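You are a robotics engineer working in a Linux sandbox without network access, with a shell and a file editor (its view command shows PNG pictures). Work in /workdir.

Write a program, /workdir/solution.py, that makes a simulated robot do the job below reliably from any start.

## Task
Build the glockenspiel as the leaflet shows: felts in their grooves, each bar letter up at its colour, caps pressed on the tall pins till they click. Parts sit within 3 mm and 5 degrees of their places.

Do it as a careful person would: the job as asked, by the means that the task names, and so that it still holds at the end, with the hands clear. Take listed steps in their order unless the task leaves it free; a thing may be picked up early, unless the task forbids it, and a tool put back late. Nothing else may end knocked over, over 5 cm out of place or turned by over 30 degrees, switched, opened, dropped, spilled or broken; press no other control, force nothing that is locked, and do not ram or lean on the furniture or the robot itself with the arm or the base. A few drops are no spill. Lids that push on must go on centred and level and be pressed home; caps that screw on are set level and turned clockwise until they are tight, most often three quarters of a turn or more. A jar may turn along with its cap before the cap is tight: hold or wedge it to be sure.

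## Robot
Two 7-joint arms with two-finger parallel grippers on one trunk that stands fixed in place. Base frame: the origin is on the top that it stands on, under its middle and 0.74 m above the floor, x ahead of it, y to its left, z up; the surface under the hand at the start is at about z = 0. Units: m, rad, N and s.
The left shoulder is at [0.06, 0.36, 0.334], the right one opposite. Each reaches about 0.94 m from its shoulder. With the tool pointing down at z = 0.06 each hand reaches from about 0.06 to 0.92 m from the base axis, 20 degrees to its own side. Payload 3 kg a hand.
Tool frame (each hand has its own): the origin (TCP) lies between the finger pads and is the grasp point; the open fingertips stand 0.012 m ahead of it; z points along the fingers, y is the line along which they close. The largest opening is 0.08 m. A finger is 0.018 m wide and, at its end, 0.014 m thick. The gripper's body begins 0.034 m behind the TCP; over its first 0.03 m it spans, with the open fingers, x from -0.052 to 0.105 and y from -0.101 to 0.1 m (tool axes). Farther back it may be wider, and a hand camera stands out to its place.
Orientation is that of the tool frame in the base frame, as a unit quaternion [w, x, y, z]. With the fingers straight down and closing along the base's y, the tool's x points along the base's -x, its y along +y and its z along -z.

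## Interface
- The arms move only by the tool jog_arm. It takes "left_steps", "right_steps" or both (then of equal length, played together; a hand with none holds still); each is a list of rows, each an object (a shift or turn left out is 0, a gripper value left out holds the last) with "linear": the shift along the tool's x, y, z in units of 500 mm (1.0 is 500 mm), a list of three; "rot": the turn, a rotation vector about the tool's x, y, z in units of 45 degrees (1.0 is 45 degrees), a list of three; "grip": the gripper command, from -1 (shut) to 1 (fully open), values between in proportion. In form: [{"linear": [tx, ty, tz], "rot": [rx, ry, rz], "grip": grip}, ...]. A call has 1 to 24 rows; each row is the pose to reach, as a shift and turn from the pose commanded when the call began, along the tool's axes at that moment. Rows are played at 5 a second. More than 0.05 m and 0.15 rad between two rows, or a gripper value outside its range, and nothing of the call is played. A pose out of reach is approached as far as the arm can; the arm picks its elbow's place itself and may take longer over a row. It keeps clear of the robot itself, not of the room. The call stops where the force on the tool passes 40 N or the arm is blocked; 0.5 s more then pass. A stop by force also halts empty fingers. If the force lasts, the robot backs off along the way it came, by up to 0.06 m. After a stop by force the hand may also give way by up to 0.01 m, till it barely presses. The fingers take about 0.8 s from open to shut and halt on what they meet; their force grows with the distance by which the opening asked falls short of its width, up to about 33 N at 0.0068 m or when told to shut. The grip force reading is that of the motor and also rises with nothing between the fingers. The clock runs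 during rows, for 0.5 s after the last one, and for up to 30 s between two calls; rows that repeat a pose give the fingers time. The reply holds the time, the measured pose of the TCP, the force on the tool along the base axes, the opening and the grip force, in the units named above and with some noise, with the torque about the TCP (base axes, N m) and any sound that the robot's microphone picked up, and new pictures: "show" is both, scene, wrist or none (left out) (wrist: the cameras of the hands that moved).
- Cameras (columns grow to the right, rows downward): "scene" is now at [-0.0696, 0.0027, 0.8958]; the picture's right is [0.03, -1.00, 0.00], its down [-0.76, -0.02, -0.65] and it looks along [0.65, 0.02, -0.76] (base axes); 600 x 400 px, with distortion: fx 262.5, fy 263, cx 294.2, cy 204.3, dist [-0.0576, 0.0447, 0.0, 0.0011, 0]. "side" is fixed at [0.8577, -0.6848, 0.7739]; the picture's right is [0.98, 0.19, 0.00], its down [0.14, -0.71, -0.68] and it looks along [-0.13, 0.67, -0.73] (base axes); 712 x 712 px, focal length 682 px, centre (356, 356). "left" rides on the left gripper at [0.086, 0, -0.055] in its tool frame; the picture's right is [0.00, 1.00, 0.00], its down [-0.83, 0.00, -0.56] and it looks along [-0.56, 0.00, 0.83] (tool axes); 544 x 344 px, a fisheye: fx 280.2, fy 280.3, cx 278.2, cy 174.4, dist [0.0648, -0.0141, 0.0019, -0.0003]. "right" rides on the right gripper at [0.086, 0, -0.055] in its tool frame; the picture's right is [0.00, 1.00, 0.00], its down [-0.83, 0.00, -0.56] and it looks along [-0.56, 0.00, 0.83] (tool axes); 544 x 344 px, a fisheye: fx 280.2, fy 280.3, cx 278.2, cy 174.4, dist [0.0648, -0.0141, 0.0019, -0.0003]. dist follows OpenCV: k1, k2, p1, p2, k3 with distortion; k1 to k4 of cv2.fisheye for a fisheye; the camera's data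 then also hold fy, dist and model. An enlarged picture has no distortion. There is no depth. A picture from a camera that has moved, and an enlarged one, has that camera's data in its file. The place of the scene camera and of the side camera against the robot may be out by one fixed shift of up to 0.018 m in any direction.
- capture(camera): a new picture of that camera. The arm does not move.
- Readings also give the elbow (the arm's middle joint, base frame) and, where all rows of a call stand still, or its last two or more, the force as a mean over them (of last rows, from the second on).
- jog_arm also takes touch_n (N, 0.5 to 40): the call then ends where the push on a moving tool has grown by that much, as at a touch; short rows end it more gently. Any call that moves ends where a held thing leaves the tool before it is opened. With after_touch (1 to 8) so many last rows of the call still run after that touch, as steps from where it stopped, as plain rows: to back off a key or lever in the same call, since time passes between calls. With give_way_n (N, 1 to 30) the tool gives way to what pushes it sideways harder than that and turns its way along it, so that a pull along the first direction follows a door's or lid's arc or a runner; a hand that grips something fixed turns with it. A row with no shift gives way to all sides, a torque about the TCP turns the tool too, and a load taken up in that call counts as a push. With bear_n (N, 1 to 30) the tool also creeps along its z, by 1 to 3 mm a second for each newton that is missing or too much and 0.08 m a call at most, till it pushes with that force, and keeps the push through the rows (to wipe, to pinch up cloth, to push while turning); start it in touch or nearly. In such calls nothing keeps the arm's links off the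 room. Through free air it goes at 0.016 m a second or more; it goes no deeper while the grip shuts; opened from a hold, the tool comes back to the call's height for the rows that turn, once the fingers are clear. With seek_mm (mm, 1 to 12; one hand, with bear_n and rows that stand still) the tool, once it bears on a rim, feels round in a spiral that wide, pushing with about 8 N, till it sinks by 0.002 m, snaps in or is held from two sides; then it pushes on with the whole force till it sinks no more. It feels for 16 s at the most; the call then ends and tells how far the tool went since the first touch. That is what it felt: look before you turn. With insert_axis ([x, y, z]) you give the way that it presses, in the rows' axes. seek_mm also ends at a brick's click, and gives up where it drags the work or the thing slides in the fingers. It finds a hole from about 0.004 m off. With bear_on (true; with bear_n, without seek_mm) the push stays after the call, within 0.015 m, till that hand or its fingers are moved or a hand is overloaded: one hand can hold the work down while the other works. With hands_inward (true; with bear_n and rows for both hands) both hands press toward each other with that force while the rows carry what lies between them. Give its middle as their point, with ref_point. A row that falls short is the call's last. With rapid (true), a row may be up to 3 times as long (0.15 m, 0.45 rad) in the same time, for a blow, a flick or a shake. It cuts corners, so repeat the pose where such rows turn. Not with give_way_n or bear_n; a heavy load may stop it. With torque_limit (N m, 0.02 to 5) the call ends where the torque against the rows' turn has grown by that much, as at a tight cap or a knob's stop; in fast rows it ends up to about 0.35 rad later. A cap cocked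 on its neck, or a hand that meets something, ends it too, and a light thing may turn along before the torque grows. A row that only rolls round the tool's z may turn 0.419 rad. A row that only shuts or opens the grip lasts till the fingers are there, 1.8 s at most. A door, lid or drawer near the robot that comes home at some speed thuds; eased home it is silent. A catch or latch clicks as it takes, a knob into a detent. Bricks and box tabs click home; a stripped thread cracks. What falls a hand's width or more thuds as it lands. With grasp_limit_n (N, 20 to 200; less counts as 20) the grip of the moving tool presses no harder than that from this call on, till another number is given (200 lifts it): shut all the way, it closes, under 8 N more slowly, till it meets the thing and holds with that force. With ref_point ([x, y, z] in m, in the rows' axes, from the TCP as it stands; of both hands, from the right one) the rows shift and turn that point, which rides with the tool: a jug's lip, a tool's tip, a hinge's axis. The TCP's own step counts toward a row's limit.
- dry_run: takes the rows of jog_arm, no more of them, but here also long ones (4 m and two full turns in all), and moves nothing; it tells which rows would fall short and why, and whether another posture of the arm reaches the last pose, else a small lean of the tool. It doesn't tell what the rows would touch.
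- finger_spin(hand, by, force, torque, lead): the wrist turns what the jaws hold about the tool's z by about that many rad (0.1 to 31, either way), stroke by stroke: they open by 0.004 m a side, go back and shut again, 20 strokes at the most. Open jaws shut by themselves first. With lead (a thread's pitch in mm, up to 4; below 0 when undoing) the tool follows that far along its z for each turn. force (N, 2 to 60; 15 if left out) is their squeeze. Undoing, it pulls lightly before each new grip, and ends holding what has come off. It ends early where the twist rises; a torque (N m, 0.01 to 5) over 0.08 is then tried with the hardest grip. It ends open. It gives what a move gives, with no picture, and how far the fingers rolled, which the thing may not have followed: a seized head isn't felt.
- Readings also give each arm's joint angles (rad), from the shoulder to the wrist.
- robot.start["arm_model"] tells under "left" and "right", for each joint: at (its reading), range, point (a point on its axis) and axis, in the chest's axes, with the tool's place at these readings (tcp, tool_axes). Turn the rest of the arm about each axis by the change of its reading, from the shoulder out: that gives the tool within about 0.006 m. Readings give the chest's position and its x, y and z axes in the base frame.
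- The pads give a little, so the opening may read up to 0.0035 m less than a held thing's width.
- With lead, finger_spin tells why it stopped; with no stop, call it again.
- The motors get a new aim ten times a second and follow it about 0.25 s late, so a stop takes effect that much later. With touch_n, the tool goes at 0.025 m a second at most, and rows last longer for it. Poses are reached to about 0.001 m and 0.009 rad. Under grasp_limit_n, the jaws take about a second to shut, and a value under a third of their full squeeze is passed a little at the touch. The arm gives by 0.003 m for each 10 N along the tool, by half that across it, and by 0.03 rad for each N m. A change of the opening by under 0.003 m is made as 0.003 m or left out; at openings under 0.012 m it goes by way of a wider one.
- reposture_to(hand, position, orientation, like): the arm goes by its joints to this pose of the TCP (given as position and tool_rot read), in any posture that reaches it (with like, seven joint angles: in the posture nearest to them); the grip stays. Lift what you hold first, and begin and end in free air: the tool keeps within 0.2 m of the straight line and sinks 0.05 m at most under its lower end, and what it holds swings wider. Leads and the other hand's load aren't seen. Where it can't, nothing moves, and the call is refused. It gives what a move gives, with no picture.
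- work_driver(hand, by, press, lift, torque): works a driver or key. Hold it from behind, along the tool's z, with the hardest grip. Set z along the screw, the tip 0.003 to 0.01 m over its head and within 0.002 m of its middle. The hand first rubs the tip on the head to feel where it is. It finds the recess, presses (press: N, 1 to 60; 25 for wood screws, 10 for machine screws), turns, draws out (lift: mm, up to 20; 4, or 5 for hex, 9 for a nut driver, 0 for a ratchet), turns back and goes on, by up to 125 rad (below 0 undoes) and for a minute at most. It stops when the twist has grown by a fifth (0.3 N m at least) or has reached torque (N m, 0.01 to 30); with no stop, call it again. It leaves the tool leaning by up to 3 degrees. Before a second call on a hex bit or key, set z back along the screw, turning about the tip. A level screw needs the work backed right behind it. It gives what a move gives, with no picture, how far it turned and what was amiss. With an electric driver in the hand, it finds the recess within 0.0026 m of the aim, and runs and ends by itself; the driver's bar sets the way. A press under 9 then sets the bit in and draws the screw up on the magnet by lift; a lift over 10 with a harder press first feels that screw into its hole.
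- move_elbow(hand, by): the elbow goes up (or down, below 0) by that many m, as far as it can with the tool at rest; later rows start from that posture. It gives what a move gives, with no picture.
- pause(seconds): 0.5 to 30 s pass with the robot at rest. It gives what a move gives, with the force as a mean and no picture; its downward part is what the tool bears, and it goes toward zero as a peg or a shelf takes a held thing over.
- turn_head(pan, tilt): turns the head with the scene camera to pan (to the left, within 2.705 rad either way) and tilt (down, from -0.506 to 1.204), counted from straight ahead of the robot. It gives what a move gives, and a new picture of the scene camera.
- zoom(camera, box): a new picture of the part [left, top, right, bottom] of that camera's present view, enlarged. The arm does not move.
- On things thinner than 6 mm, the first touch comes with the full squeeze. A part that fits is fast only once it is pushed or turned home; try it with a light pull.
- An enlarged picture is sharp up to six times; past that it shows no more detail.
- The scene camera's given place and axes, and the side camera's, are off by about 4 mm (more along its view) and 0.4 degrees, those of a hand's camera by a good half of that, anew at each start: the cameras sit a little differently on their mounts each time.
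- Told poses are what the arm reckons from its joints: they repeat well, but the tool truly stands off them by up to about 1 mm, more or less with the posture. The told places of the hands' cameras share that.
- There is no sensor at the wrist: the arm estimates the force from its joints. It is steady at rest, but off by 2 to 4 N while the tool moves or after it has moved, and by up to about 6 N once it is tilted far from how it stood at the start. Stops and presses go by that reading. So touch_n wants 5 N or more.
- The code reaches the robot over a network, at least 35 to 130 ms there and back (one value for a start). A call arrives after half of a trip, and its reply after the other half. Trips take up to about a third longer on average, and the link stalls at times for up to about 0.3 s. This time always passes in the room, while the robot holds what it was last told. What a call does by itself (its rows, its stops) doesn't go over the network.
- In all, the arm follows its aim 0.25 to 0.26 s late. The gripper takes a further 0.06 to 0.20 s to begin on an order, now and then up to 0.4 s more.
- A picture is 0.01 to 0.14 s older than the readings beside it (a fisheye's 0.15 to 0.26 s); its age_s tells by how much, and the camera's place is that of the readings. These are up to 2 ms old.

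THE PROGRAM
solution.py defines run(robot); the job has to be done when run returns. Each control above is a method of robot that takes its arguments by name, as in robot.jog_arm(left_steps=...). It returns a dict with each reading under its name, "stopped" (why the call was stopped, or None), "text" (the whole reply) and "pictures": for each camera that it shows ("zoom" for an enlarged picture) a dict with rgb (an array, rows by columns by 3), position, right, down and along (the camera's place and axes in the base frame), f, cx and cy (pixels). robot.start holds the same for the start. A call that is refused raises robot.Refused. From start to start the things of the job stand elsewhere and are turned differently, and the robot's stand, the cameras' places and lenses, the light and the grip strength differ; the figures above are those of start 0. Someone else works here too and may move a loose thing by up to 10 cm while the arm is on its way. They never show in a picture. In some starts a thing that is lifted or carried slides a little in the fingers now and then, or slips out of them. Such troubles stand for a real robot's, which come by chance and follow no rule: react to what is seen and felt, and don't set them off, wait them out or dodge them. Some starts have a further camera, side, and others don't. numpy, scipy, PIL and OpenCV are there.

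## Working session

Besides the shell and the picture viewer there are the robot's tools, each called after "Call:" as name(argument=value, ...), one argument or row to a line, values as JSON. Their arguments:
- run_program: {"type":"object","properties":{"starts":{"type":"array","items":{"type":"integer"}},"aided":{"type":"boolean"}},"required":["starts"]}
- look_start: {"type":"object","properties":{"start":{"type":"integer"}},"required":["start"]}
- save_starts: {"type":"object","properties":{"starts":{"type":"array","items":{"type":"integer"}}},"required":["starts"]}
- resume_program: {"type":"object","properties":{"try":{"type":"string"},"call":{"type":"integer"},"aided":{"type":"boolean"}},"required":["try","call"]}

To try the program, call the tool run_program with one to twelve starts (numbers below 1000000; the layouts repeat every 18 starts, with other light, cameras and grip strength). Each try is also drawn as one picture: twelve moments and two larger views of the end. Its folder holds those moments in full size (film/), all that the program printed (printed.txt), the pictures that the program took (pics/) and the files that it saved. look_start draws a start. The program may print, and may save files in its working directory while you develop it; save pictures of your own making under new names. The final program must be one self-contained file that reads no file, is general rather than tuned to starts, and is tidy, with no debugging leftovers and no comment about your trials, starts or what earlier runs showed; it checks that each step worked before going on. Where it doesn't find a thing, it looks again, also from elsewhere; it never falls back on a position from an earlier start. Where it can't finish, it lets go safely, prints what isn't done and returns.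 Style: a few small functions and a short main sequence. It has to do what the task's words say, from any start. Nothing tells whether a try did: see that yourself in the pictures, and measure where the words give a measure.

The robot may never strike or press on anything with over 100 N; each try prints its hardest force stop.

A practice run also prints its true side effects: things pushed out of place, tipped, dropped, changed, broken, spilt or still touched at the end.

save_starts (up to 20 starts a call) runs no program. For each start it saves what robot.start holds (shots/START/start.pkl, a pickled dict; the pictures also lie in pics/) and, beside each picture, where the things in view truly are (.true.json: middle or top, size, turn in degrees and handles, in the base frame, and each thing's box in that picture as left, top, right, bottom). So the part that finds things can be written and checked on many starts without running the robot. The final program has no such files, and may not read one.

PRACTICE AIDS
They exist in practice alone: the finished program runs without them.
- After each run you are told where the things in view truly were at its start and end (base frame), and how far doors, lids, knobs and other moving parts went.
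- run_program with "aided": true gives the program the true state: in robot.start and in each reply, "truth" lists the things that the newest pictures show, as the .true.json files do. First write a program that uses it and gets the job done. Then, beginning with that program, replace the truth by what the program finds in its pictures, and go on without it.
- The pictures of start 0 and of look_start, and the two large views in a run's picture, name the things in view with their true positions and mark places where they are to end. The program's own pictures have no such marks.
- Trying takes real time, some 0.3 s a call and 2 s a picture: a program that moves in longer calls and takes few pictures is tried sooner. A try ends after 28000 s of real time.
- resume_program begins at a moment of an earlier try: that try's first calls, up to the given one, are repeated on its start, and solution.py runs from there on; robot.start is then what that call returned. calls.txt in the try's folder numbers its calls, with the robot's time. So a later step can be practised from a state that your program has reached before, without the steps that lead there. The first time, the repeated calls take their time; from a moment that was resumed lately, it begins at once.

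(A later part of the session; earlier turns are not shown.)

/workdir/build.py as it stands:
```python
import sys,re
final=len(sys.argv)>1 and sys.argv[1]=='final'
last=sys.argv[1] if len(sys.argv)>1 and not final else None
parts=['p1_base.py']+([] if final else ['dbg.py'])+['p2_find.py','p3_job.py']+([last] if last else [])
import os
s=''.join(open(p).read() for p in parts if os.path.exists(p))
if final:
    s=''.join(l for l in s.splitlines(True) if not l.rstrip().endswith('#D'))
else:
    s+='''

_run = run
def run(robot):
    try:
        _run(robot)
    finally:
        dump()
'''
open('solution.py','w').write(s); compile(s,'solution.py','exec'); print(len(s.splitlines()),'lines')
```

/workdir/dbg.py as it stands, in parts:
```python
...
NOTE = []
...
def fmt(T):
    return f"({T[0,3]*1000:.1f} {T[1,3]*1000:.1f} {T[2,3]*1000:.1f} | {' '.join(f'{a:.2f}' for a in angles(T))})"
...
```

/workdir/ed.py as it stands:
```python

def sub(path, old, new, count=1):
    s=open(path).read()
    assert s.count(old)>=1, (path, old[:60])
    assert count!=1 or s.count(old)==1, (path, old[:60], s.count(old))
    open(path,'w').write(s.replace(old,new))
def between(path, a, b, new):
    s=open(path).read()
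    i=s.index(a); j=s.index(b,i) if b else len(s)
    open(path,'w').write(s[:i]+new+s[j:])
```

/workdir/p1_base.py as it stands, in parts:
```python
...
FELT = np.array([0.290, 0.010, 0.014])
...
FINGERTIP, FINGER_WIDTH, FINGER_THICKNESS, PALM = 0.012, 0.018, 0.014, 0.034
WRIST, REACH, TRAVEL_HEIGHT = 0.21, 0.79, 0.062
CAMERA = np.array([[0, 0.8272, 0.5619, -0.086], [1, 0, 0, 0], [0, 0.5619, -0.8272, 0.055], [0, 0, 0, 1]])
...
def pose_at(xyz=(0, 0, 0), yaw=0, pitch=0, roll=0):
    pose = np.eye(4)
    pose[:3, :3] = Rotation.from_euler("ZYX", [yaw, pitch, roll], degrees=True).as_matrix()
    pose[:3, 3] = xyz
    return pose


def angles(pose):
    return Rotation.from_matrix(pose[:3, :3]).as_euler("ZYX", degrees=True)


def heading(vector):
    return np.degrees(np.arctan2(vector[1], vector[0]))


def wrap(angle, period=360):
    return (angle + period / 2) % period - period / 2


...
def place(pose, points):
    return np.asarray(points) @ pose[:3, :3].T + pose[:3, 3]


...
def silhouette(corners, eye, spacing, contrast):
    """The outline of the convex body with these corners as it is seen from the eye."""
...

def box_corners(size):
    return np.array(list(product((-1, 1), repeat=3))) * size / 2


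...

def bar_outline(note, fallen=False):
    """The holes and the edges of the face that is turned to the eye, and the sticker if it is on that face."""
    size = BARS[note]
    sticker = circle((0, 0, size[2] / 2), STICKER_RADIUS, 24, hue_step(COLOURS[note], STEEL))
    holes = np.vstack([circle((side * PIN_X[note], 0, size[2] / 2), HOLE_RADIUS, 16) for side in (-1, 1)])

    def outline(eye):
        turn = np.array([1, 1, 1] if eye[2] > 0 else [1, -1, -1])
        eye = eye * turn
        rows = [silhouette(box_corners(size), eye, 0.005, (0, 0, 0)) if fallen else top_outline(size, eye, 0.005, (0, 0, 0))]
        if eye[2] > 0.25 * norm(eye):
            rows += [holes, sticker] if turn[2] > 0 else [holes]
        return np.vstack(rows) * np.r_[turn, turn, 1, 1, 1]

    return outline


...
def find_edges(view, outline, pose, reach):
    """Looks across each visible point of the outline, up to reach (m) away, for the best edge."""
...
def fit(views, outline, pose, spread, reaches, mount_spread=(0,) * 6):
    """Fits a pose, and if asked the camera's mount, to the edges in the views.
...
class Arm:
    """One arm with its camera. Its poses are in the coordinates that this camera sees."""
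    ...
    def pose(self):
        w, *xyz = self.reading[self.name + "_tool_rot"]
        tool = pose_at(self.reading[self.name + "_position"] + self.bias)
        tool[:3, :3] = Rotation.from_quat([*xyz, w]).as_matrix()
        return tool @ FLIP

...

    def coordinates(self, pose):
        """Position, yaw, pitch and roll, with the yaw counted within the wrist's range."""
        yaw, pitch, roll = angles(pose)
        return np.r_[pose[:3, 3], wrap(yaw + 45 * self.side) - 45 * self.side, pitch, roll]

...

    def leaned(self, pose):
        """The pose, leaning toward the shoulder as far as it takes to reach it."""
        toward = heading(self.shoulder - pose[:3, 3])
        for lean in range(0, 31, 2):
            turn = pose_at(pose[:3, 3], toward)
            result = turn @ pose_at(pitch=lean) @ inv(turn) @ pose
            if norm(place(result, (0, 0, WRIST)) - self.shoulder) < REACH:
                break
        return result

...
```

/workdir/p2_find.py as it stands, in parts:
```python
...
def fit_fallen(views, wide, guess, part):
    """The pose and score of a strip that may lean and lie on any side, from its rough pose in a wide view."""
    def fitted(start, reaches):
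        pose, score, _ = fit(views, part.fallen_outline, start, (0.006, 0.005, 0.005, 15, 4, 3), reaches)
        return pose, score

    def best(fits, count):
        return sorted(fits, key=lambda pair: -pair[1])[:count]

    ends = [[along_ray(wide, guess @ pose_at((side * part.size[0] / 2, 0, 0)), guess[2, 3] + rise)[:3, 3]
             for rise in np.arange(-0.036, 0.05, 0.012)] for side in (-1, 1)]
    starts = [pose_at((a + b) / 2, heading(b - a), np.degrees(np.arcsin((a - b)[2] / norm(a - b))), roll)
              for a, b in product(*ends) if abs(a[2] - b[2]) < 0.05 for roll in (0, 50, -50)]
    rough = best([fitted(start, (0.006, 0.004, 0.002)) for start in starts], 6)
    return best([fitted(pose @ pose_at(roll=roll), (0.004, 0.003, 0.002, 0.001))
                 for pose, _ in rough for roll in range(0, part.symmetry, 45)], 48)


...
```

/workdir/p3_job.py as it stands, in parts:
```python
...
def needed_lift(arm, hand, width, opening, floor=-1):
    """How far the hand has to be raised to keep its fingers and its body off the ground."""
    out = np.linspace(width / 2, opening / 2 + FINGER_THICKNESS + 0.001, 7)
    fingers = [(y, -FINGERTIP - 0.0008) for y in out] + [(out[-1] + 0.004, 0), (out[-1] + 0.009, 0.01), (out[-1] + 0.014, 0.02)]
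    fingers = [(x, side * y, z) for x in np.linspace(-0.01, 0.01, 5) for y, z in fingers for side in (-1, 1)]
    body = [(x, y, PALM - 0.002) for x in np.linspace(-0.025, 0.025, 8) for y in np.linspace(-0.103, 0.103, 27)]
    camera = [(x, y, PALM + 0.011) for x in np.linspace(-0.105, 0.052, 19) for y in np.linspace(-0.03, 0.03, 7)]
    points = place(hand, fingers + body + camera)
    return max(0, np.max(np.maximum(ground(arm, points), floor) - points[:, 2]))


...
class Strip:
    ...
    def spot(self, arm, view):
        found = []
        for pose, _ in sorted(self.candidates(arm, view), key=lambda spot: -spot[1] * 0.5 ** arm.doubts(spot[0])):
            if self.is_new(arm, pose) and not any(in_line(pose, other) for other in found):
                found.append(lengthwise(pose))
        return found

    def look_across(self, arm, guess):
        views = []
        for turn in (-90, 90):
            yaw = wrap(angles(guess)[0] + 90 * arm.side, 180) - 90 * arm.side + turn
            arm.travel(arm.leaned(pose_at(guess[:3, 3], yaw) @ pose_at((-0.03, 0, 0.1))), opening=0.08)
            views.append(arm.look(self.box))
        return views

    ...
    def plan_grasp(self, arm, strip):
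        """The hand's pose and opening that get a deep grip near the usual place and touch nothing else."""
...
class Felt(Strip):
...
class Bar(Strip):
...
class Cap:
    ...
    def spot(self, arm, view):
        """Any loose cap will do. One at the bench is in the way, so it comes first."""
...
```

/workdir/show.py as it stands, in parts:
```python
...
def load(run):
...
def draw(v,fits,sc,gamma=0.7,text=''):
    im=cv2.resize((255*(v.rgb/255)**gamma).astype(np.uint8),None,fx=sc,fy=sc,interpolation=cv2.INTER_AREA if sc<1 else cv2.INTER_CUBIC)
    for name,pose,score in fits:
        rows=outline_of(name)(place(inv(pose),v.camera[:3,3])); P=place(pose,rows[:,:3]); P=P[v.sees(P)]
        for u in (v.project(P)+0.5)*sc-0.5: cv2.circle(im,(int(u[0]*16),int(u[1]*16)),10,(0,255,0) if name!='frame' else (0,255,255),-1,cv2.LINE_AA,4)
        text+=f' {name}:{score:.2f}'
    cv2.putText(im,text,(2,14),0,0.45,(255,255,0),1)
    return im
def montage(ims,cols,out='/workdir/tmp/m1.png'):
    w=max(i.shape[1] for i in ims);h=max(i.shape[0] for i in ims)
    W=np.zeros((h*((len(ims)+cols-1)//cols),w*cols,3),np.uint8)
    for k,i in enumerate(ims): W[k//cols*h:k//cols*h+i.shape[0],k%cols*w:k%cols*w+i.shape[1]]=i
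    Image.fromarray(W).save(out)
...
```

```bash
        self.tag = f'bar{note}'  #D

    def candidates(self, arm, view):
        return spot_bars(view, arm.frame, self.note)

    def likeness(self, views, bar):
        broadside = max(views, key=lambda view: abs(place(inv(bar), view.camera[:3, 3])[2]))
        return face_match(broadside, bar, self.note)

    def measure(self, arm, guess, wide=None):
        """Looks along the bar and makes sure by its holes, length and colour that it is this one."""
        level = pose_at(guess[:3, 3], angles(lengthwise(guess))[0])
        hand = raised(level @ self.hold, 0.055)
        arm.travel(arm.leaned(hand if arm.can_turn_to(hand) else hand @ pose_at(yaw=180)), opening=0.04)
        view = arm.look(NEAR_BOX)
        fits = []
        for note, roll in product(range(8), (0, 180)):
            bar, score, _ = fit([view], bar_outline(note), level @ pose_at(roll=roll),
                                (0.005, 0.005, 0.004, 1, 1, 2), (0.005, 0.003, 0.001, 0.0006))
            fits.append((score * face_match(view, bar, note), note, bar))
        score, _, bar = max((entry for entry in fits if entry[1] == self.note), key=lambda entry: entry[0])
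        best = max(entry[0] for entry in fits)
        mark([view], self.tag, bar, score); say('  scores', np.round([f[0] for f in fits[::2]], 2), np.round([f[0] for f in fits[1::2]], 2))  #D
        if self.is_new(arm, bar) and (score > max(0.62, 0.93 * best) or score > 0.5 and self.is_home(arm, bar)):
            return bar
        if best < 0.7:
            return self.measure_fallen(arm, self.look_across(arm, level), wide or view, level)
        arm.false_spots.append(guess)

    def is_home(self, arm, bar):
        say('  off seat', fd(difference(arm.frame @ self.seat, lengthwise(bar))))  #D
        return is_near(bar, arm.frame @ self.seat, (0.002, 0.002, 0.003, 4, 2.5, 3))

    def note_rest(self, arm, bar):
        """Bars are set down on the rails, where this arm last took one that lay there properly."""
        x, y, _ = place(inv(arm.frame), bar[:3, 3])
        slot = pose_at((x, RACK_Y * arm.side, TRAY_TOP + RAIL_HEIGHT + self.size[2] / 2), 90)
        if is_near(bar, arm.frame @ slot, (0.01, 0.001, 0.004, 5, 5, 5)):
            arm.free_slot = slot

    def rest_place(self, arm):
        return pose_at((0.14, 0.08 * arm.side, TRAY_TOP + self.size[2] / 2), 90) if arm.free_slot is None else arm.free_slot

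    def rest_for(self, arm, held, lean=0):
        hand = super().rest_for(arm, held, lean)
        return hand if arm.can_turn_to(hand) else super().rest_for(arm, pose_at(yaw=180) @ held, lean)

    def other_hold(self, held):
        return pose_at((-held[0, 3] + (0.024 if held[0, 3] > 0.004 else -0.024), 0, self.hold[2, 3] - 0.001))

    def in_hand(self, arm, guess):
        view = arm.look(NEAR_BOX)
        bar, score, _ = fit([view], self.outline, view.hand @ guess, (0.004, 0.0005, 0.002, 1, 2, 1), (0.005, 0.003, 0.001, 0.0006))
        mark([view], self.tag, bar, score); say('  in hand', inv(view.hand) @ bar)  #D
        if score < 0.5:
            raise Missed("it does not lie in the fingers as it should")
        return inv(view.hand) @ bar

    def fit_in(self, arm, held):
        """Lowers the bar over its pins until the fingertips are just above its neighbour."""
        seat = arm.frame @ self.seat
        for _ in range(3):
            arm.travel(raised(seat @ inv(held), 0.028))
            held = self.in_hand(arm, held)
            above = raised(seat @ inv(held), 0.024)
            low = raised(above, seat[2, 3] + self.size[2] / 2 + FINGERTIP + 0.0005 - above[2, 3])
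            arm.go(above, above, low, step=0.003, rest=1, touch_n=6)
            if arm.pose[2, 3] < low[2, 3] + 0.002:
                arm.grip(0.03)
                return True
        return False


def foot_of(cap):
    """The level pose under a cap, with x toward its closed end if it lies on its side."""
    if lies(cap):
        return pose_at(cap[:3, 3] - (0, 0, CAP_RADIUS), heading(cap[:3, 2]))
    return pose_at(cap[:3, 3] - (0, 0, CAP_HEIGHT / 2))


def bench(arm):
    """The place between the emptied rails where this arm stands caps up."""
    return arm.frame @ pose_at((0, RACK_Y * arm.side, TRAY_TOP))


def plan_cap_grasp(arm, views, cap):
    """The hand's pose and opening that take the cap most squarely and touch nothing else."""
    foot, plans = foot_of(cap), []
    others = clutter(views, arm.frame, foot)
    for turn in range(0, 360, 15):
        sin, cos = np.abs([np.sin(np.radians(turn)), np.cos(np.radians(turn))])
        opening = 0.007 + (2 * CAP_RADIUS * cos + CAP_HEIGHT * sin if lies(cap) else 2 * CAP_RADIUS)
        for shift in (0, -0.003, 0.003, -0.006, 0.006):
            hand = arm.leaned(foot @ pose_at(yaw=turn) @ pose_at((shift, 0, 0.013 if lies(cap) else 0.0175)))
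            if arm.can_turn_to(hand) and arm.can_turn_to(bench(arm) @ inv(foot) @ hand):
                lift = needed_lift(arm, hand, 2 * CAP_RADIUS, opening, foot[2, 3])
                x, y, _ = np.abs(place(inv(hand), others)).T
                touched = np.sum((x < FINGER_WIDTH / 2) & (np.abs(y - (opening + FINGER_THICKNESS) / 2) < FINGER_THICKNESS / 2))
                cost = (lift / 0.001 + touched / 60 + abs(shift) / 0.004 + abs(angles(hand)[0]) / 200 + 4 * arm.failures(hand)
                        + lies(cap) * (abs(wrap(turn, 90)) / 10 + sin / 2))
                plans.append((cost, raised(hand, lift), opening))
                plans[-1] += ((turn, shift, round(lift * 1000, 1), int(touched)),)  #D
    say('  plan', *[(round(float(c), 2), fmt(h), k) for c, h, o, k in sorted(plans, key=lambda plan: plan[0])[:1]])  #D
    return min(plans, key=lambda plan: plan[0])[1:3]


class Cap:
    size, viewpoint = np.array([2 * CAP_RADIUS, 2 * CAP_RADIUS, CAP_HEIGHT]), (0.1, 0.3)

    def __init__(self, note):
        self.name, self.views, self.clicked = f"the cap of {NOTES[note]}", None, False
        self.seat = pose_at((-PIN_X[note], NOTE_Y[note], CAP_SEAT))

    def spot(self, arm, view):
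        """Any loose cap will do. One at the bench is in the way, so it comes first."""
        def rank(spot):
            pose, match = spot
            match += 0.5 * (norm((pose - bench(arm))[:3, 3]) < 0.03)
            return match * 0.4 ** (within(FRAME, place(inv(arm.frame), pose[:3, 3]), 0.02) + arm.doubts(pose))

        return [pose for pose, _ in sorted(spot_caps(view, arm.frame), key=rank, reverse=True)]

    def is_on_pin(self, arm, cap):
        return norm((cap - arm.frame @ self.seat)[:2, 3]) < 0.003

    def measure(self, arm, guess, wide=None):
        """Looks at the place from two sides, and from two others if that has failed before."""
        local, on_pin = place(inv(arm.frame), guess[:3, 3]), self.is_on_pin(arm, guess)
        in_the_open = on_pin or within(TRAY, local, -0.02) and not within(FRAME, local, 0.04)
        toward = 0 if in_the_open else np.clip(wrap(heading(-local) * arm.side + 90) - 90, -140, 0)
        toward += 30 * (arm.doubts(guess) % 3)
        first, second = (arm.leaned(pose_at(guess[:3, 3] + (0, 0, 0.06), (toward + turn) * arm.side)) for turn in (35, -35))
        arm.travel(first, opening=0.04)
        self.views = [arm.look(CAP_BOX)]
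        arm.go(second, rest=3)
        self.views.append(arm.look(CAP_BOX))
        grey = [view.brightness() for view in self.views]
        if on_pin:
            cap, score, _ = fit(grey, cap_outline, guess, (0.001, 0.001, 0.004, 2, 2, 0), (0.005, 0.003, 0.002, 0.001))
            mark(self.views, 'cap', cap, score)  #D
            return cap if score > 0.45 else None
        cap, score = fit_cap(grey, pinpoint(arm, self.views, guess))
        mark(self.views, 'cap', cap, score); say('  local', np.round(place(inv(arm.frame), cap[:3, 3]) * 1000, 1))  #D
        if score > 0.58 and not over_tall_pin(arm.frame, cap, 0.005):
            return cap
        arm.false_spots.append(guess)

    def is_home(self, arm, cap):
        say('  cap off', np.round(1000 * place(inv(arm.frame @ self.seat), cap[:3, 3]), 1)) if self.is_on_pin(arm, cap) else 0  #D
        return self.clicked and norm((cap - arm.frame @ self.seat)[:3, 3]) < 0.002

    def tip(self, arm, cap):
        """Gives a cap at the bench most of a quarter turn, closed end upward, and lets it settle."""
        hand = foot_of(cap) @ pose_at((0.0045, 0, 0.0157), pitch=45)
        arm.way_back = bench(arm) @ pose_at((0, 0, 0.0172), pitch=-30)
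        arm.go(raised(hand, 0.04), raised(hand, 0.015), opening=0.022, rest=1)
        grasp(arm, hand, 2 * CAP_RADIUS, 2 * CAP_RADIUS)
        arm.go(raised(hand, 0.012), raised(arm.way_back, 0.01), step=0.01)
        arm.go(arm.way_back, step=0.003, rest=1, touch_n=6)
        arm.grip(0.022)

    def in_hand(self, arm, guess):
        view = arm.look(NEAR_BOX)
        cap, score, _ = fit([view.brightness()], cap_outline, view.hand @ guess, (0.002, 0.0003, 0.001, 0, 3, 0), (0.004, 0.002, 0.001, 0.0005))
        mark([view], 'cap', cap, score); say('  in hand', inv(view.hand) @ cap, guess)  #D
        return inv(view.hand) @ cap if score > 0.5 else None

    def press(self, arm, held):
        """Sets the held cap on its pin and presses it home. False if it didn't go on."""
        over = raised(arm.frame @ self.seat, TALL_PIN + CAP_HEIGHT / 2 - CAP_SEAT)
        arm.travel(raised(over @ inv(held), 0.006))
        held = self.in_hand(arm, held)
        if held is None:
            return False
        clicks = arm.clicks
        arm.go(raised(over @ inv(held), 0.004), raised(over @ inv(held), -0.006), step=0.002, rest=1, touch_n=6)
        say('  depth', 1000 * place(inv(over), (arm.pose @ held)[:3, 3]))  #D
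        arm.play([arm.pose] * 10, bear_n=30, seek_mm=3)
        say('  depth', 1000 * place(inv(over), (arm.pose @ held)[:3, 3]))  #D
        self.clicked = arm.clicks > clicks
        return self.clicked or (arm.pose @ held)[2, 3] < over[2, 3] - 0.005

    def push_home(self, arm, cap):
        """Pushes on a cap that sits on its pin, with the shut fingertips."""
        top = pose_at(cap[:3, 3] + (0, 0, CAP_HEIGHT / 2 + FINGERTIP))
        arm.travel(raised(top, 0.006), opening=0)
        clicks = arm.clicks
        arm.go(raised(top, -0.025), step=0.0015, touch_n=37)
        self.clicked = self.clicked or arm.clicks > clicks

    def move(self, arm, cap):
        """Presses a standing cap on; tips one that lies ready at the bench; brings any other there."""
        foot, at_bench = foot_of(cap), raised(bench(arm), CAP_RADIUS)
        if self.is_on_pin(arm, cap):
            self.push_home(arm, cap)
            return arm.frame @ self.seat
        if cap[2, 2] < 0.7 and norm((cap - at_bench)[:3, 3]) < 0.02 and abs(angles(foot)[0]) < 20:
            self.tip(arm, cap)
            return at_bench
        hand, opening = plan_cap_grasp(arm, self.views, cap)
        arm.way_back = raised(bench(arm) @ inv(foot) @ hand, 0.0005)
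        arm.go(raised(hand, 0.05), raised(hand, 0.022), opening=opening, rest=1)
        grasp(arm, hand, 2 * CAP_RADIUS, opening - 0.0065)
        squarely = cap[2, 2] > 0.7 and hand[2, 2] > 0.9999 and norm((hand - cap)[:2, 3]) < 0.001
        if squarely and self.press(arm, pose_at((0, 0, cap[2, 3] - hand[2, 3]))):
            arm.grip(0.02)
            return arm.frame @ self.seat
        way = place(inv(arm.frame), np.linspace(arm.pose[:3, 3], at_bench[:3, 3]))
        put_back(arm, TRAVEL_HEIGHT if within(FRAME, way, 0.05).any() else 0.014)
        return at_bench


# ---------------------------------------------------------------- the job

def empty_hands(arm):
    """Sets down whatever is still held. Returns the hand's pose where it was let go, if there was anything."""
    if arm.load and arm.other.load:
        arm.other.grip(arm.other.opening + 0.018)
        arm.other.go(arm.other.pose @ pose_at((0, 0, 0.12)))
    for holder in (arm, arm.other):
        if holder.load:
            put_back(holder)
            return holder.pose


def install(arm, part, rounds=14):
    """Finds, measures and moves a part until it is seen to be home."""
    expected = lost_at = None
    say('=====', part.name)  #D
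    for _ in range(rounds):
        try:
            if arm.load or arm.other.load:
                lost_at = empty_hands(arm)
            pose = None if expected is None else part.measure(arm, expected)
            if pose is None:
                arm, pose = locate(arm, part, lost_at)
            if part.is_home(arm, pose):
                return arm.fitted.append(part)
            expected, lost_at = part.move(arm, pose), None
        except Missed as miss:
            print(f"{part.name}: {miss}; looking again")
            say('MISSED', miss)  #D
            expected, lost_at = None, (arm.other if arm.parked else arm).pose
    raise Stuck(f"{part.name} could not be fitted")


def run(robot):
    left, right = Arm(robot, "left"), Arm(robot, "right")
    left.other, right.other, left.fitted = right, left, right.fitted
    steps = [(right, Felt(side)) for side in (-1, 1)]
    steps += [(right if note < 4 else left, Bar(note)) for note in range(8)]
    steps += [(right if note < 4 else left, Cap(note)) for note in reversed(range(8))]
    try:
        calibrate(left)
        calibrate(right)
        while steps:
            install(*steps[0])
            steps.pop(0)
    except (Stuck, Missed) as trouble:
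        print(f"Stopped: {trouble}. Not done: {', '.join(part.name for _, part in steps)}.")
    left.park()
    right.park()
E
python3 - <<'E'
import sys; sys.path.insert(0,'/workdir')
from ed import *
P1='/workdir/p1_base.py'
sub(P1,"self.load, self.way_back, self.clicks = 0, None, 0","self.load, self.way_back, self.free_slot, self.clicks = 0, None, None, 0")
sub(P1,'''    def play(self''','''    def failures(self, hand):
        """How often this arm has tried about this grasp in vain."""
        return sum(norm((hand - failed)[:2, 3]) < 0.012 and abs(hand[:3, 1] @ failed[:3, 1]) > 0.9 for failed in self.failed_grasps)

    def play(self''')
sub('/workdir/show.py',"return {'frame':frame_outline,'felt':felt_outline,'cap':cap_outline}.get(name) or bar_outline(int(name[3]))","return {'frame':frame_outline,'felt':felt_outline,'ffelt':fallen_felt_outline,'cap':cap_outline}.get(name) or bar_outline(int(name[-1]),name[0]=='f')")
E
cat > e5.py <<'E'


# ---- practice only: lets go of strips on their way, to exercise the recovery
import random
def inject(arm, part, rng, first):
    """Makes the next fit_in of this part begin with a drop somewhere on the carry."""
    normal = part.fit_in
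    def dropping(holder, held):
        part.fit_in = normal
        seat = holder.frame @ part.seat
        if isinstance(part, Felt):
            seat, held = seat @ pose_at(yaw=90 + 90 * holder.side), lengthwise(held)
        goal = seat @ inv(held)
        z = holder.frame[2, 3] + TRAVEL_HEIGHT
        a, b = holder.coordinates(holder.pose), holder.coordinates(goal)
        u = rng.uniform(0.1, 1.0)
        c = a + u * (b - a); c[2] = z; a[2] = z
        holder.go(pose_at(a[:3], *a[3:]), step=0.025)
        holder.go(pose_at(c[:3], *c[3:]))
        say('DROP', u, holder.pose)
        holder.load = 0
        d = c + (b - a) * 0.12; d[2] = z
        holder.play([pose_at(d[:3], *d[3:])] * 3, 0.05)
        raise Missed('dropped on purpose')
    part.fit_in = dropping

def run(robot):
    left, right = Arm(robot, "left"), Arm(robot, "right")
    left.other, right.other, left.fitted = right, left, right.fitted
    rng = random.Random(str(robot.start['left_position']) + 'a')
    steps = [(right, Felt(side)) for side in (-1, 1)]
    steps += [(right if note < 4 else left, Bar(note)) for note in range(8)]
    calibrate(left); calibrate(right)
    bad = 0
    for arm, part in steps:
        inject(arm, part, rng, True)
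        t = max(left.reading['time_s'], right.reading['time_s'])
        try:
            install(arm, part, 7)
            print('OK', part.name, round(max(left.reading['time_s'], right.reading['time_s']) - t))
        except Stuck as trouble:
            print('FAILED', trouble)
            bad += 1
            if isinstance(part, Felt) or bad == 2:
                break
    left.park(); right.park()
E
sed -i 's/print(f"{part.name}: {miss}; looking again")/print(f"{part.name}: {miss}; looking again") if "purpose" not in str(miss) else 0/' p3_job.py
python3 build.py e5.py; cat off.py
```

```text
1267 lines
import sys,glob,pickle,os,json
from PIL import Image
exec(open('/workdir/p1_base.py').read()+open('/workdir/dbg.py').read()+open('/workdir/p2_find.py').read())
from show import montage
def shot(s,name):
    st=pickle.load(open(f'/workdir/shots/{s}/start.pkl','rb'))
    pic=st['pictures'][name]
    v=View(pic,np.eye(4),0.08); v.rgb=pic['rgb']; v.number=10**6
    th={}
    for f in glob.glob(f'/workdir/shots/{s}/pics/*.true.json'):
        for t in json.load(open(f))['things']: th[(t['name'],tuple(t['centre']))]=t
    th=list(th.values())
    d=[t for t in th if t['name'].startswith('d chime')][0]
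    frame=pose_at((d['centre'][0]+0.075,d['centre'][1]+0.29,0.038))
    return v,frame,th
def top(v,frame,z,mid=(0.06,0),size=(0.5,1.1),pixel=0.001):
    log,seen,P=v.from_above(frame@pose_at((*mid,z-0.038)),size,pixel)
    im=(255*np.clip((np.exp(log)-6)/255,0,1)**0.8*seen[...,None]).astype(np.uint8)
    return im[::-1,::-1].copy()
```

```bash
cd /workdir && sed -i 's/ if "purpose" not in str(miss) else 0//' p3_job.py && python3 - <<'E'
import sys; sys.path.insert(0,'/workdir')
from ed import *
P1,P3='p1_base.py','p3_job.py'
between(P1,'    def coordinates(','    def leaned(','''    def middle_yaw(self, pose):
        """The yaw in the middle of the wrist's range at this place."""
        return heading(pose[:3, 3] - self.shoulder) - 45 * self.side

    def coordinates(self, pose):
        """Position, yaw, pitch and roll, with the yaw counted within the wrist's range."""
        (yaw, pitch, roll), middle = angles(pose), self.middle_yaw(pose)
        return np.r_[pose[:3, 3], middle + wrap(yaw - middle), pitch, roll]

    def can_turn_to(self, pose):
        return abs(wrap(angles(pose)[0] - self.middle_yaw(pose))) < WRIST_TURN

''')
sub(P1,"WRIST, REACH, TRAVEL_HEIGHT = 0.21, 0.79, 0.062","WRIST, WRIST_TURN, REACH, TRAVEL_HEIGHT = 0.21, 155, 0.79, 0.062")
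sub(P3,'''        views = []
        for turn in (-90, 90):
            yaw = wrap(angles(guess)[0] + 90 * arm.side, 180) - 90 * arm.side + turn
''','''        views, middle = [], arm.middle_yaw(guess)
        for turn in (90 * arm.side, -90 * arm.side):
            yaw = middle + np.clip(wrap(angles(guess)[0] - middle, 180) + turn, 10 - WRIST_TURN, WRIST_TURN - 10)
''')
sub('e5.py','import random\n','import random, builtins\ndef print(*a):\n    if "purpose" not in str(a): builtins.print(*a)\n')
E
cat > t13.py <<'E'
from show import *
exec(open('p3_job.py').read())
import time
class R: start={}
def arm_for(L,n):
    a=Arm(R,L[n]['arm']); a.frame=L[n]['frame']; return a
if __name__=='__main__':
    L,view=load('10_9'); a=arm_for(L,27); a.fitted=[Felt(-1)]; f=Felt(1)
    t=time.time(); g=f.spot(a,view(27)); print([fmt(p) for p in g],time.time()-t)
    t=time.time(); vs=[view(28),view(29)]; fits=fit_fallen(vs,view(27),g[0],f); print(time.time()-t)
    for p,s in fits[:6]: print(fmt(p),round(s,2))
    t=time.time(); f.plan_grasp(a,fits[0][0]); print(NOTE[-1],time.time()-t)
    ims=[draw(v,[('ffelt',*fits[0])],1.5) for v in vs]
    L,view=load('10_17'); a=arm_for(L,30); a.fitted=[Felt(-1),Felt(1),Bar(0)]; b=Bar(1)
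    t=time.time(); g=b.spot(a,view(30)); print([fmt(p) for p in g],time.time()-t)
    L,view=load('10_0'); a=arm_for(L,60); a.fitted=[Felt(-1),Felt(1)]+[Bar(k) for k in range(6)]; b=Bar(6)
    b.plan_grasp(a,L[60]['fits'][0][1]); print(NOTE[-1])
    b.plan_grasp(a,L[58]['fits'][0][1]); print(NOTE[-1])
    L,view=load('10_9'); a=arm_for(L,14); f=Felt(-1)
    f.plan_grasp(a,L[14]['fits'][0][1]); print(NOTE[-1])
    f.plan_grasp(a,L[20]['fits'][0][1]); print(NOTE[-1])
    montage(ims,2)
E
python3 t13.py
```

```text
['(645.4 -9.7 45.5 | 71.94 0.00 0.00)'] 0.6484887599945068
2.6305434703826904
(650.6 7.0 52.1 | 68.53 14.00 24.49) 0.61
(650.6 7.0 52.1 | 68.52 14.00 -155.69) 0.61
(653.3 7.6 53.7 | 68.67 13.99 -45.27) 0.6
(653.3 7.6 53.7 | 68.69 14.01 135.25) 0.6
(650.9 7.1 53.1 | 68.56 13.99 53.19) 0.6
(653.1 7.7 53.8 | 68.62 13.95 133.06) 0.6
  plan (0.26, '(613.9 -90.2 82.7 | 68.53 14.00 18.00)', (0, -36, 24, 0, 0.016)) 0.09023618698120117
['(687.5 -280.1 18.6 | 90.06 0.00 0.00)', '(594.5 -109.1 54.0 | 32.35 0.00 0.00)', '(590.6 -161.6 19.1 | 0.26 0.00 180.00)', '(573.9 -236.3 28.3 | 90.03 0.00 180.00)', '(587.5 -99.3 53.1 | 15.88 0.00 0.00)'] 0.6513941287994385
  plan (2.05, '(668.3 214.9 24.3 | 9.83 -0.22 0.00)', (0, 48, 0, np.float64(1.4), 0.007))
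  plan (-1.59, '(685.1 299.5 32.5 | 90.04 -0.17 0.00)', (0, 0, 0, 0, 0.016))
  plan (-0.68, '(721.4 -62.1 30.5 | 90.12 -0.07 0.00)', (0, 0, 0, np.float64(1.9), 0.016))
  plan (-1.6, '(557.6 -153.3 60.7 | 86.97 1.39 0.00)', (0, 0, 0, 0, 0.016))
```

View /workdir/tmp/m1.png

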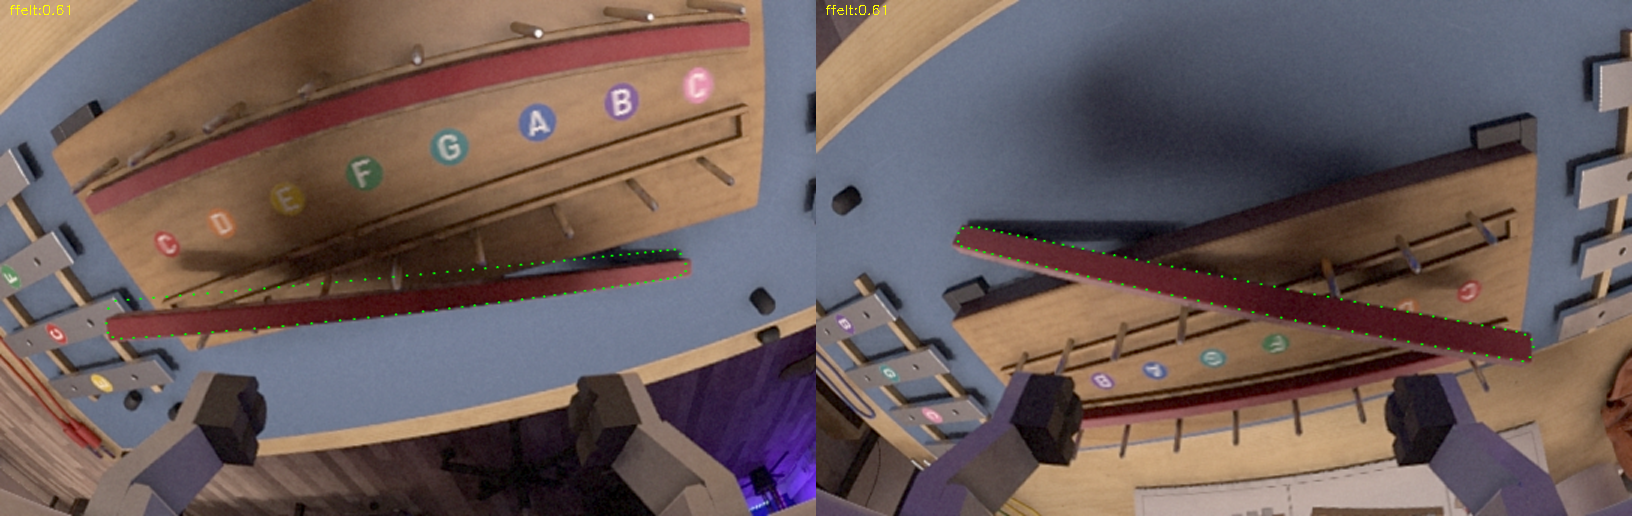

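```bash
cd /workdir && cat > t14.py <<'E'
from t13 import *
L,view=load('10_9'); vs=[view(28),view(29)]
p0=pose_at((0.6506,0.007,0.0521),68.53,14)
for r in range(0,180,15):
    p,s,_=fit(vs,fallen_felt_outline,p0@pose_at(roll=r),(0.006,0.005,0.005,15,4,3),(0.008,0.006,0.004,0.003,0.002,0.001))
    print(r,fmt(p),round(s,2))
E
python3 t14.py
```

```text
0 (650.6 7.0 52.0 | 68.52 14.00 24.18) 0.61
15 (650.6 7.0 52.1 | 68.53 13.99 24.45) 0.61
30 (650.6 7.0 52.1 | 68.53 13.99 24.83) 0.61
45 (650.9 7.2 53.1 | 68.56 13.98 52.92) 0.59
60 (651.0 7.2 53.1 | 68.56 13.97 52.96) 0.6
75 (650.9 7.2 53.1 | 68.57 13.99 53.09) 0.6
90 (650.9 7.2 53.1 | 68.56 13.98 53.20) 0.6
105 (653.1 7.6 53.8 | 68.62 13.95 133.15) 0.6
120 (653.2 7.7 53.8 | 68.63 13.96 133.55) 0.6
135 (653.2 7.6 53.7 | 68.63 13.96 133.62) 0.6
150 (653.2 7.6 53.7 | 68.66 13.98 134.39) 0.6
165 (653.6 8.0 54.0 | 68.78 14.15 134.49) 0.54
```

```bash
cd /workdir && cat >> t14.py <<'E'
ims=[]
for r in (60,135):
    p,s,_=fit(vs,fallen_felt_outline,p0@pose_at(roll=r),(0.006,0.005,0.005,15,4,3),(0.008,0.006,0.004,0.003,0.002,0.001))
    for v in vs:
        im=draw(v,[('ffelt',p,s)],2)[330:690:,100:1088] if v is vs[0] else draw(v,[('ffelt',p,s)],2)[230:590,100:1088]
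        ims.append(im)
        e=find_edges(v,fallen_felt_outline,p,0.001); print(len(e[0]),np.round(e[3],1)[::4])
montage(ims,2)
E
python3 t14.py | tail -8
```

```text
104 [1.  1.  1.  1.  1.  1.  1.  1.  1.  1.  1.  1.  1.  0.8 1.  1.  0.1 0.
 0.  0.1 0.1 0.3 0.7 0.1 0.  0.1]
104 [1. 1. 1. 1. 1. 1. 1. 1. 1. 1. 1. 1. 1. 1. 1. 1. 1. 1. 1. 1. 1. 1. 1. 1.
 1. 1.]
104 [1. 1. 1. 1. 1. 1. 1. 1. 1. 1. 1. 1. 1. 1. 1. 1. 1. 1. 1. 1. 1. 1. 1. 1.
 1. 1.]
104 [1. 1. 1. 1. 1. 1. 1. 1. 1. 1. 1. 1. 1. 1. 1. 1. 1. 1. 1. 1. 1. 1. 1. 1.
 1. 1.]
```

View /workdir/tmp/m1.png

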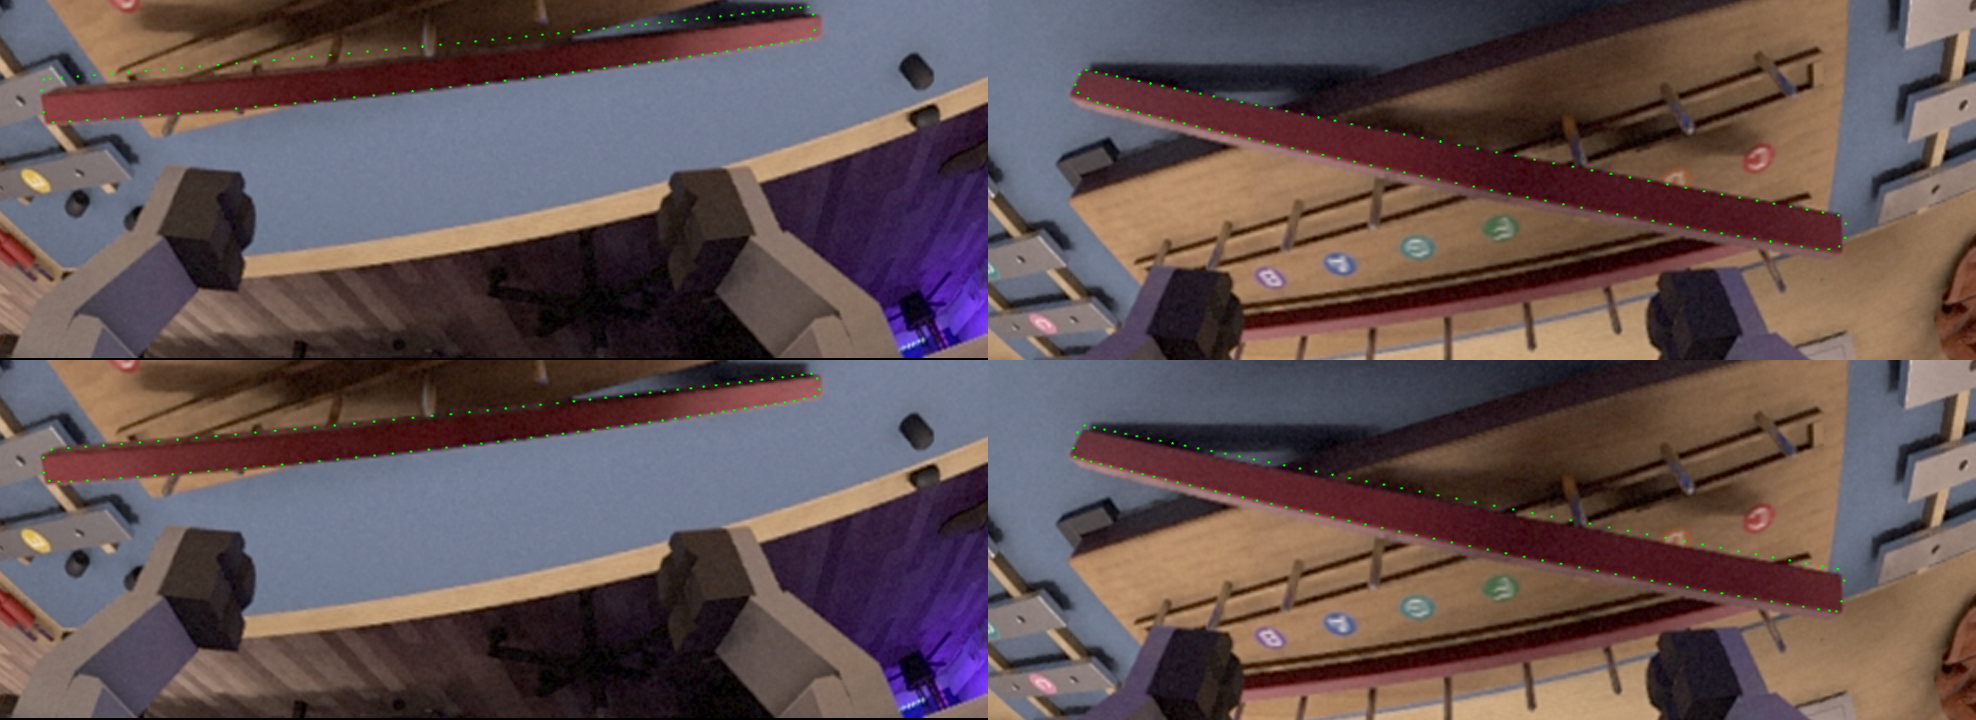

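```bash
cd /workdir && python3 - <<'E'
from ed import *
P1,P2,P3='p1_base.py','p2_find.py','p3_job.py'
between(P1,'def box_corners','def bar_outline','''def strip_outline(size, eye, contrast):
    """The outline of a strip that may lie on any side, less a face that is seen too slantwise to show its colour."""
    corners = np.array(list(product((-1, 1), repeat=3)))
    facing = corners[:, 1:] * (eye[1:] - np.sign(eye[1:]) * size[1:] / 2) / norm(eye[1:])
    return silhouette(corners[facing.max(axis=1) > 0.3] * size / 2, eye, 0.005, contrast)


def fallen_felt_outline(eye):
    return strip_outline(FELT - 0.0005, eye, (1, -1, 0))


''')
sub(P1,"silhouette(box_corners(size), eye, 0.005, (0, 0, 0)) if fallen","strip_outline(size, eye, (0, 0, 0)) if fallen")
sub(P2,"if abs(a[2] - b[2]) < 0.05 for","if abs(a[2] - b[2]) < 0.35 * part.size[0] for")
sub(P3,"body = [(x, y, PALM - 0.002)","body = [(x, y, PALM - 0.001)")
E
python3 t13.py | head -6; python3 build.py e5.py
```

```text
['(645.4 -9.7 45.5 | 71.94 0.00 0.00)'] 0.6301913261413574
3.0414845943450928
(650.9 7.5 52.8 | 68.41 14.12 55.80) 0.61
(653.6 8.9 55.0 | 68.46 14.40 130.77) 0.58
(650.7 9.1 54.1 | 68.50 14.26 -22.89) 0.56
(650.9 8.9 54.3 | 68.51 14.30 -26.90) 0.56
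1275 lines
```

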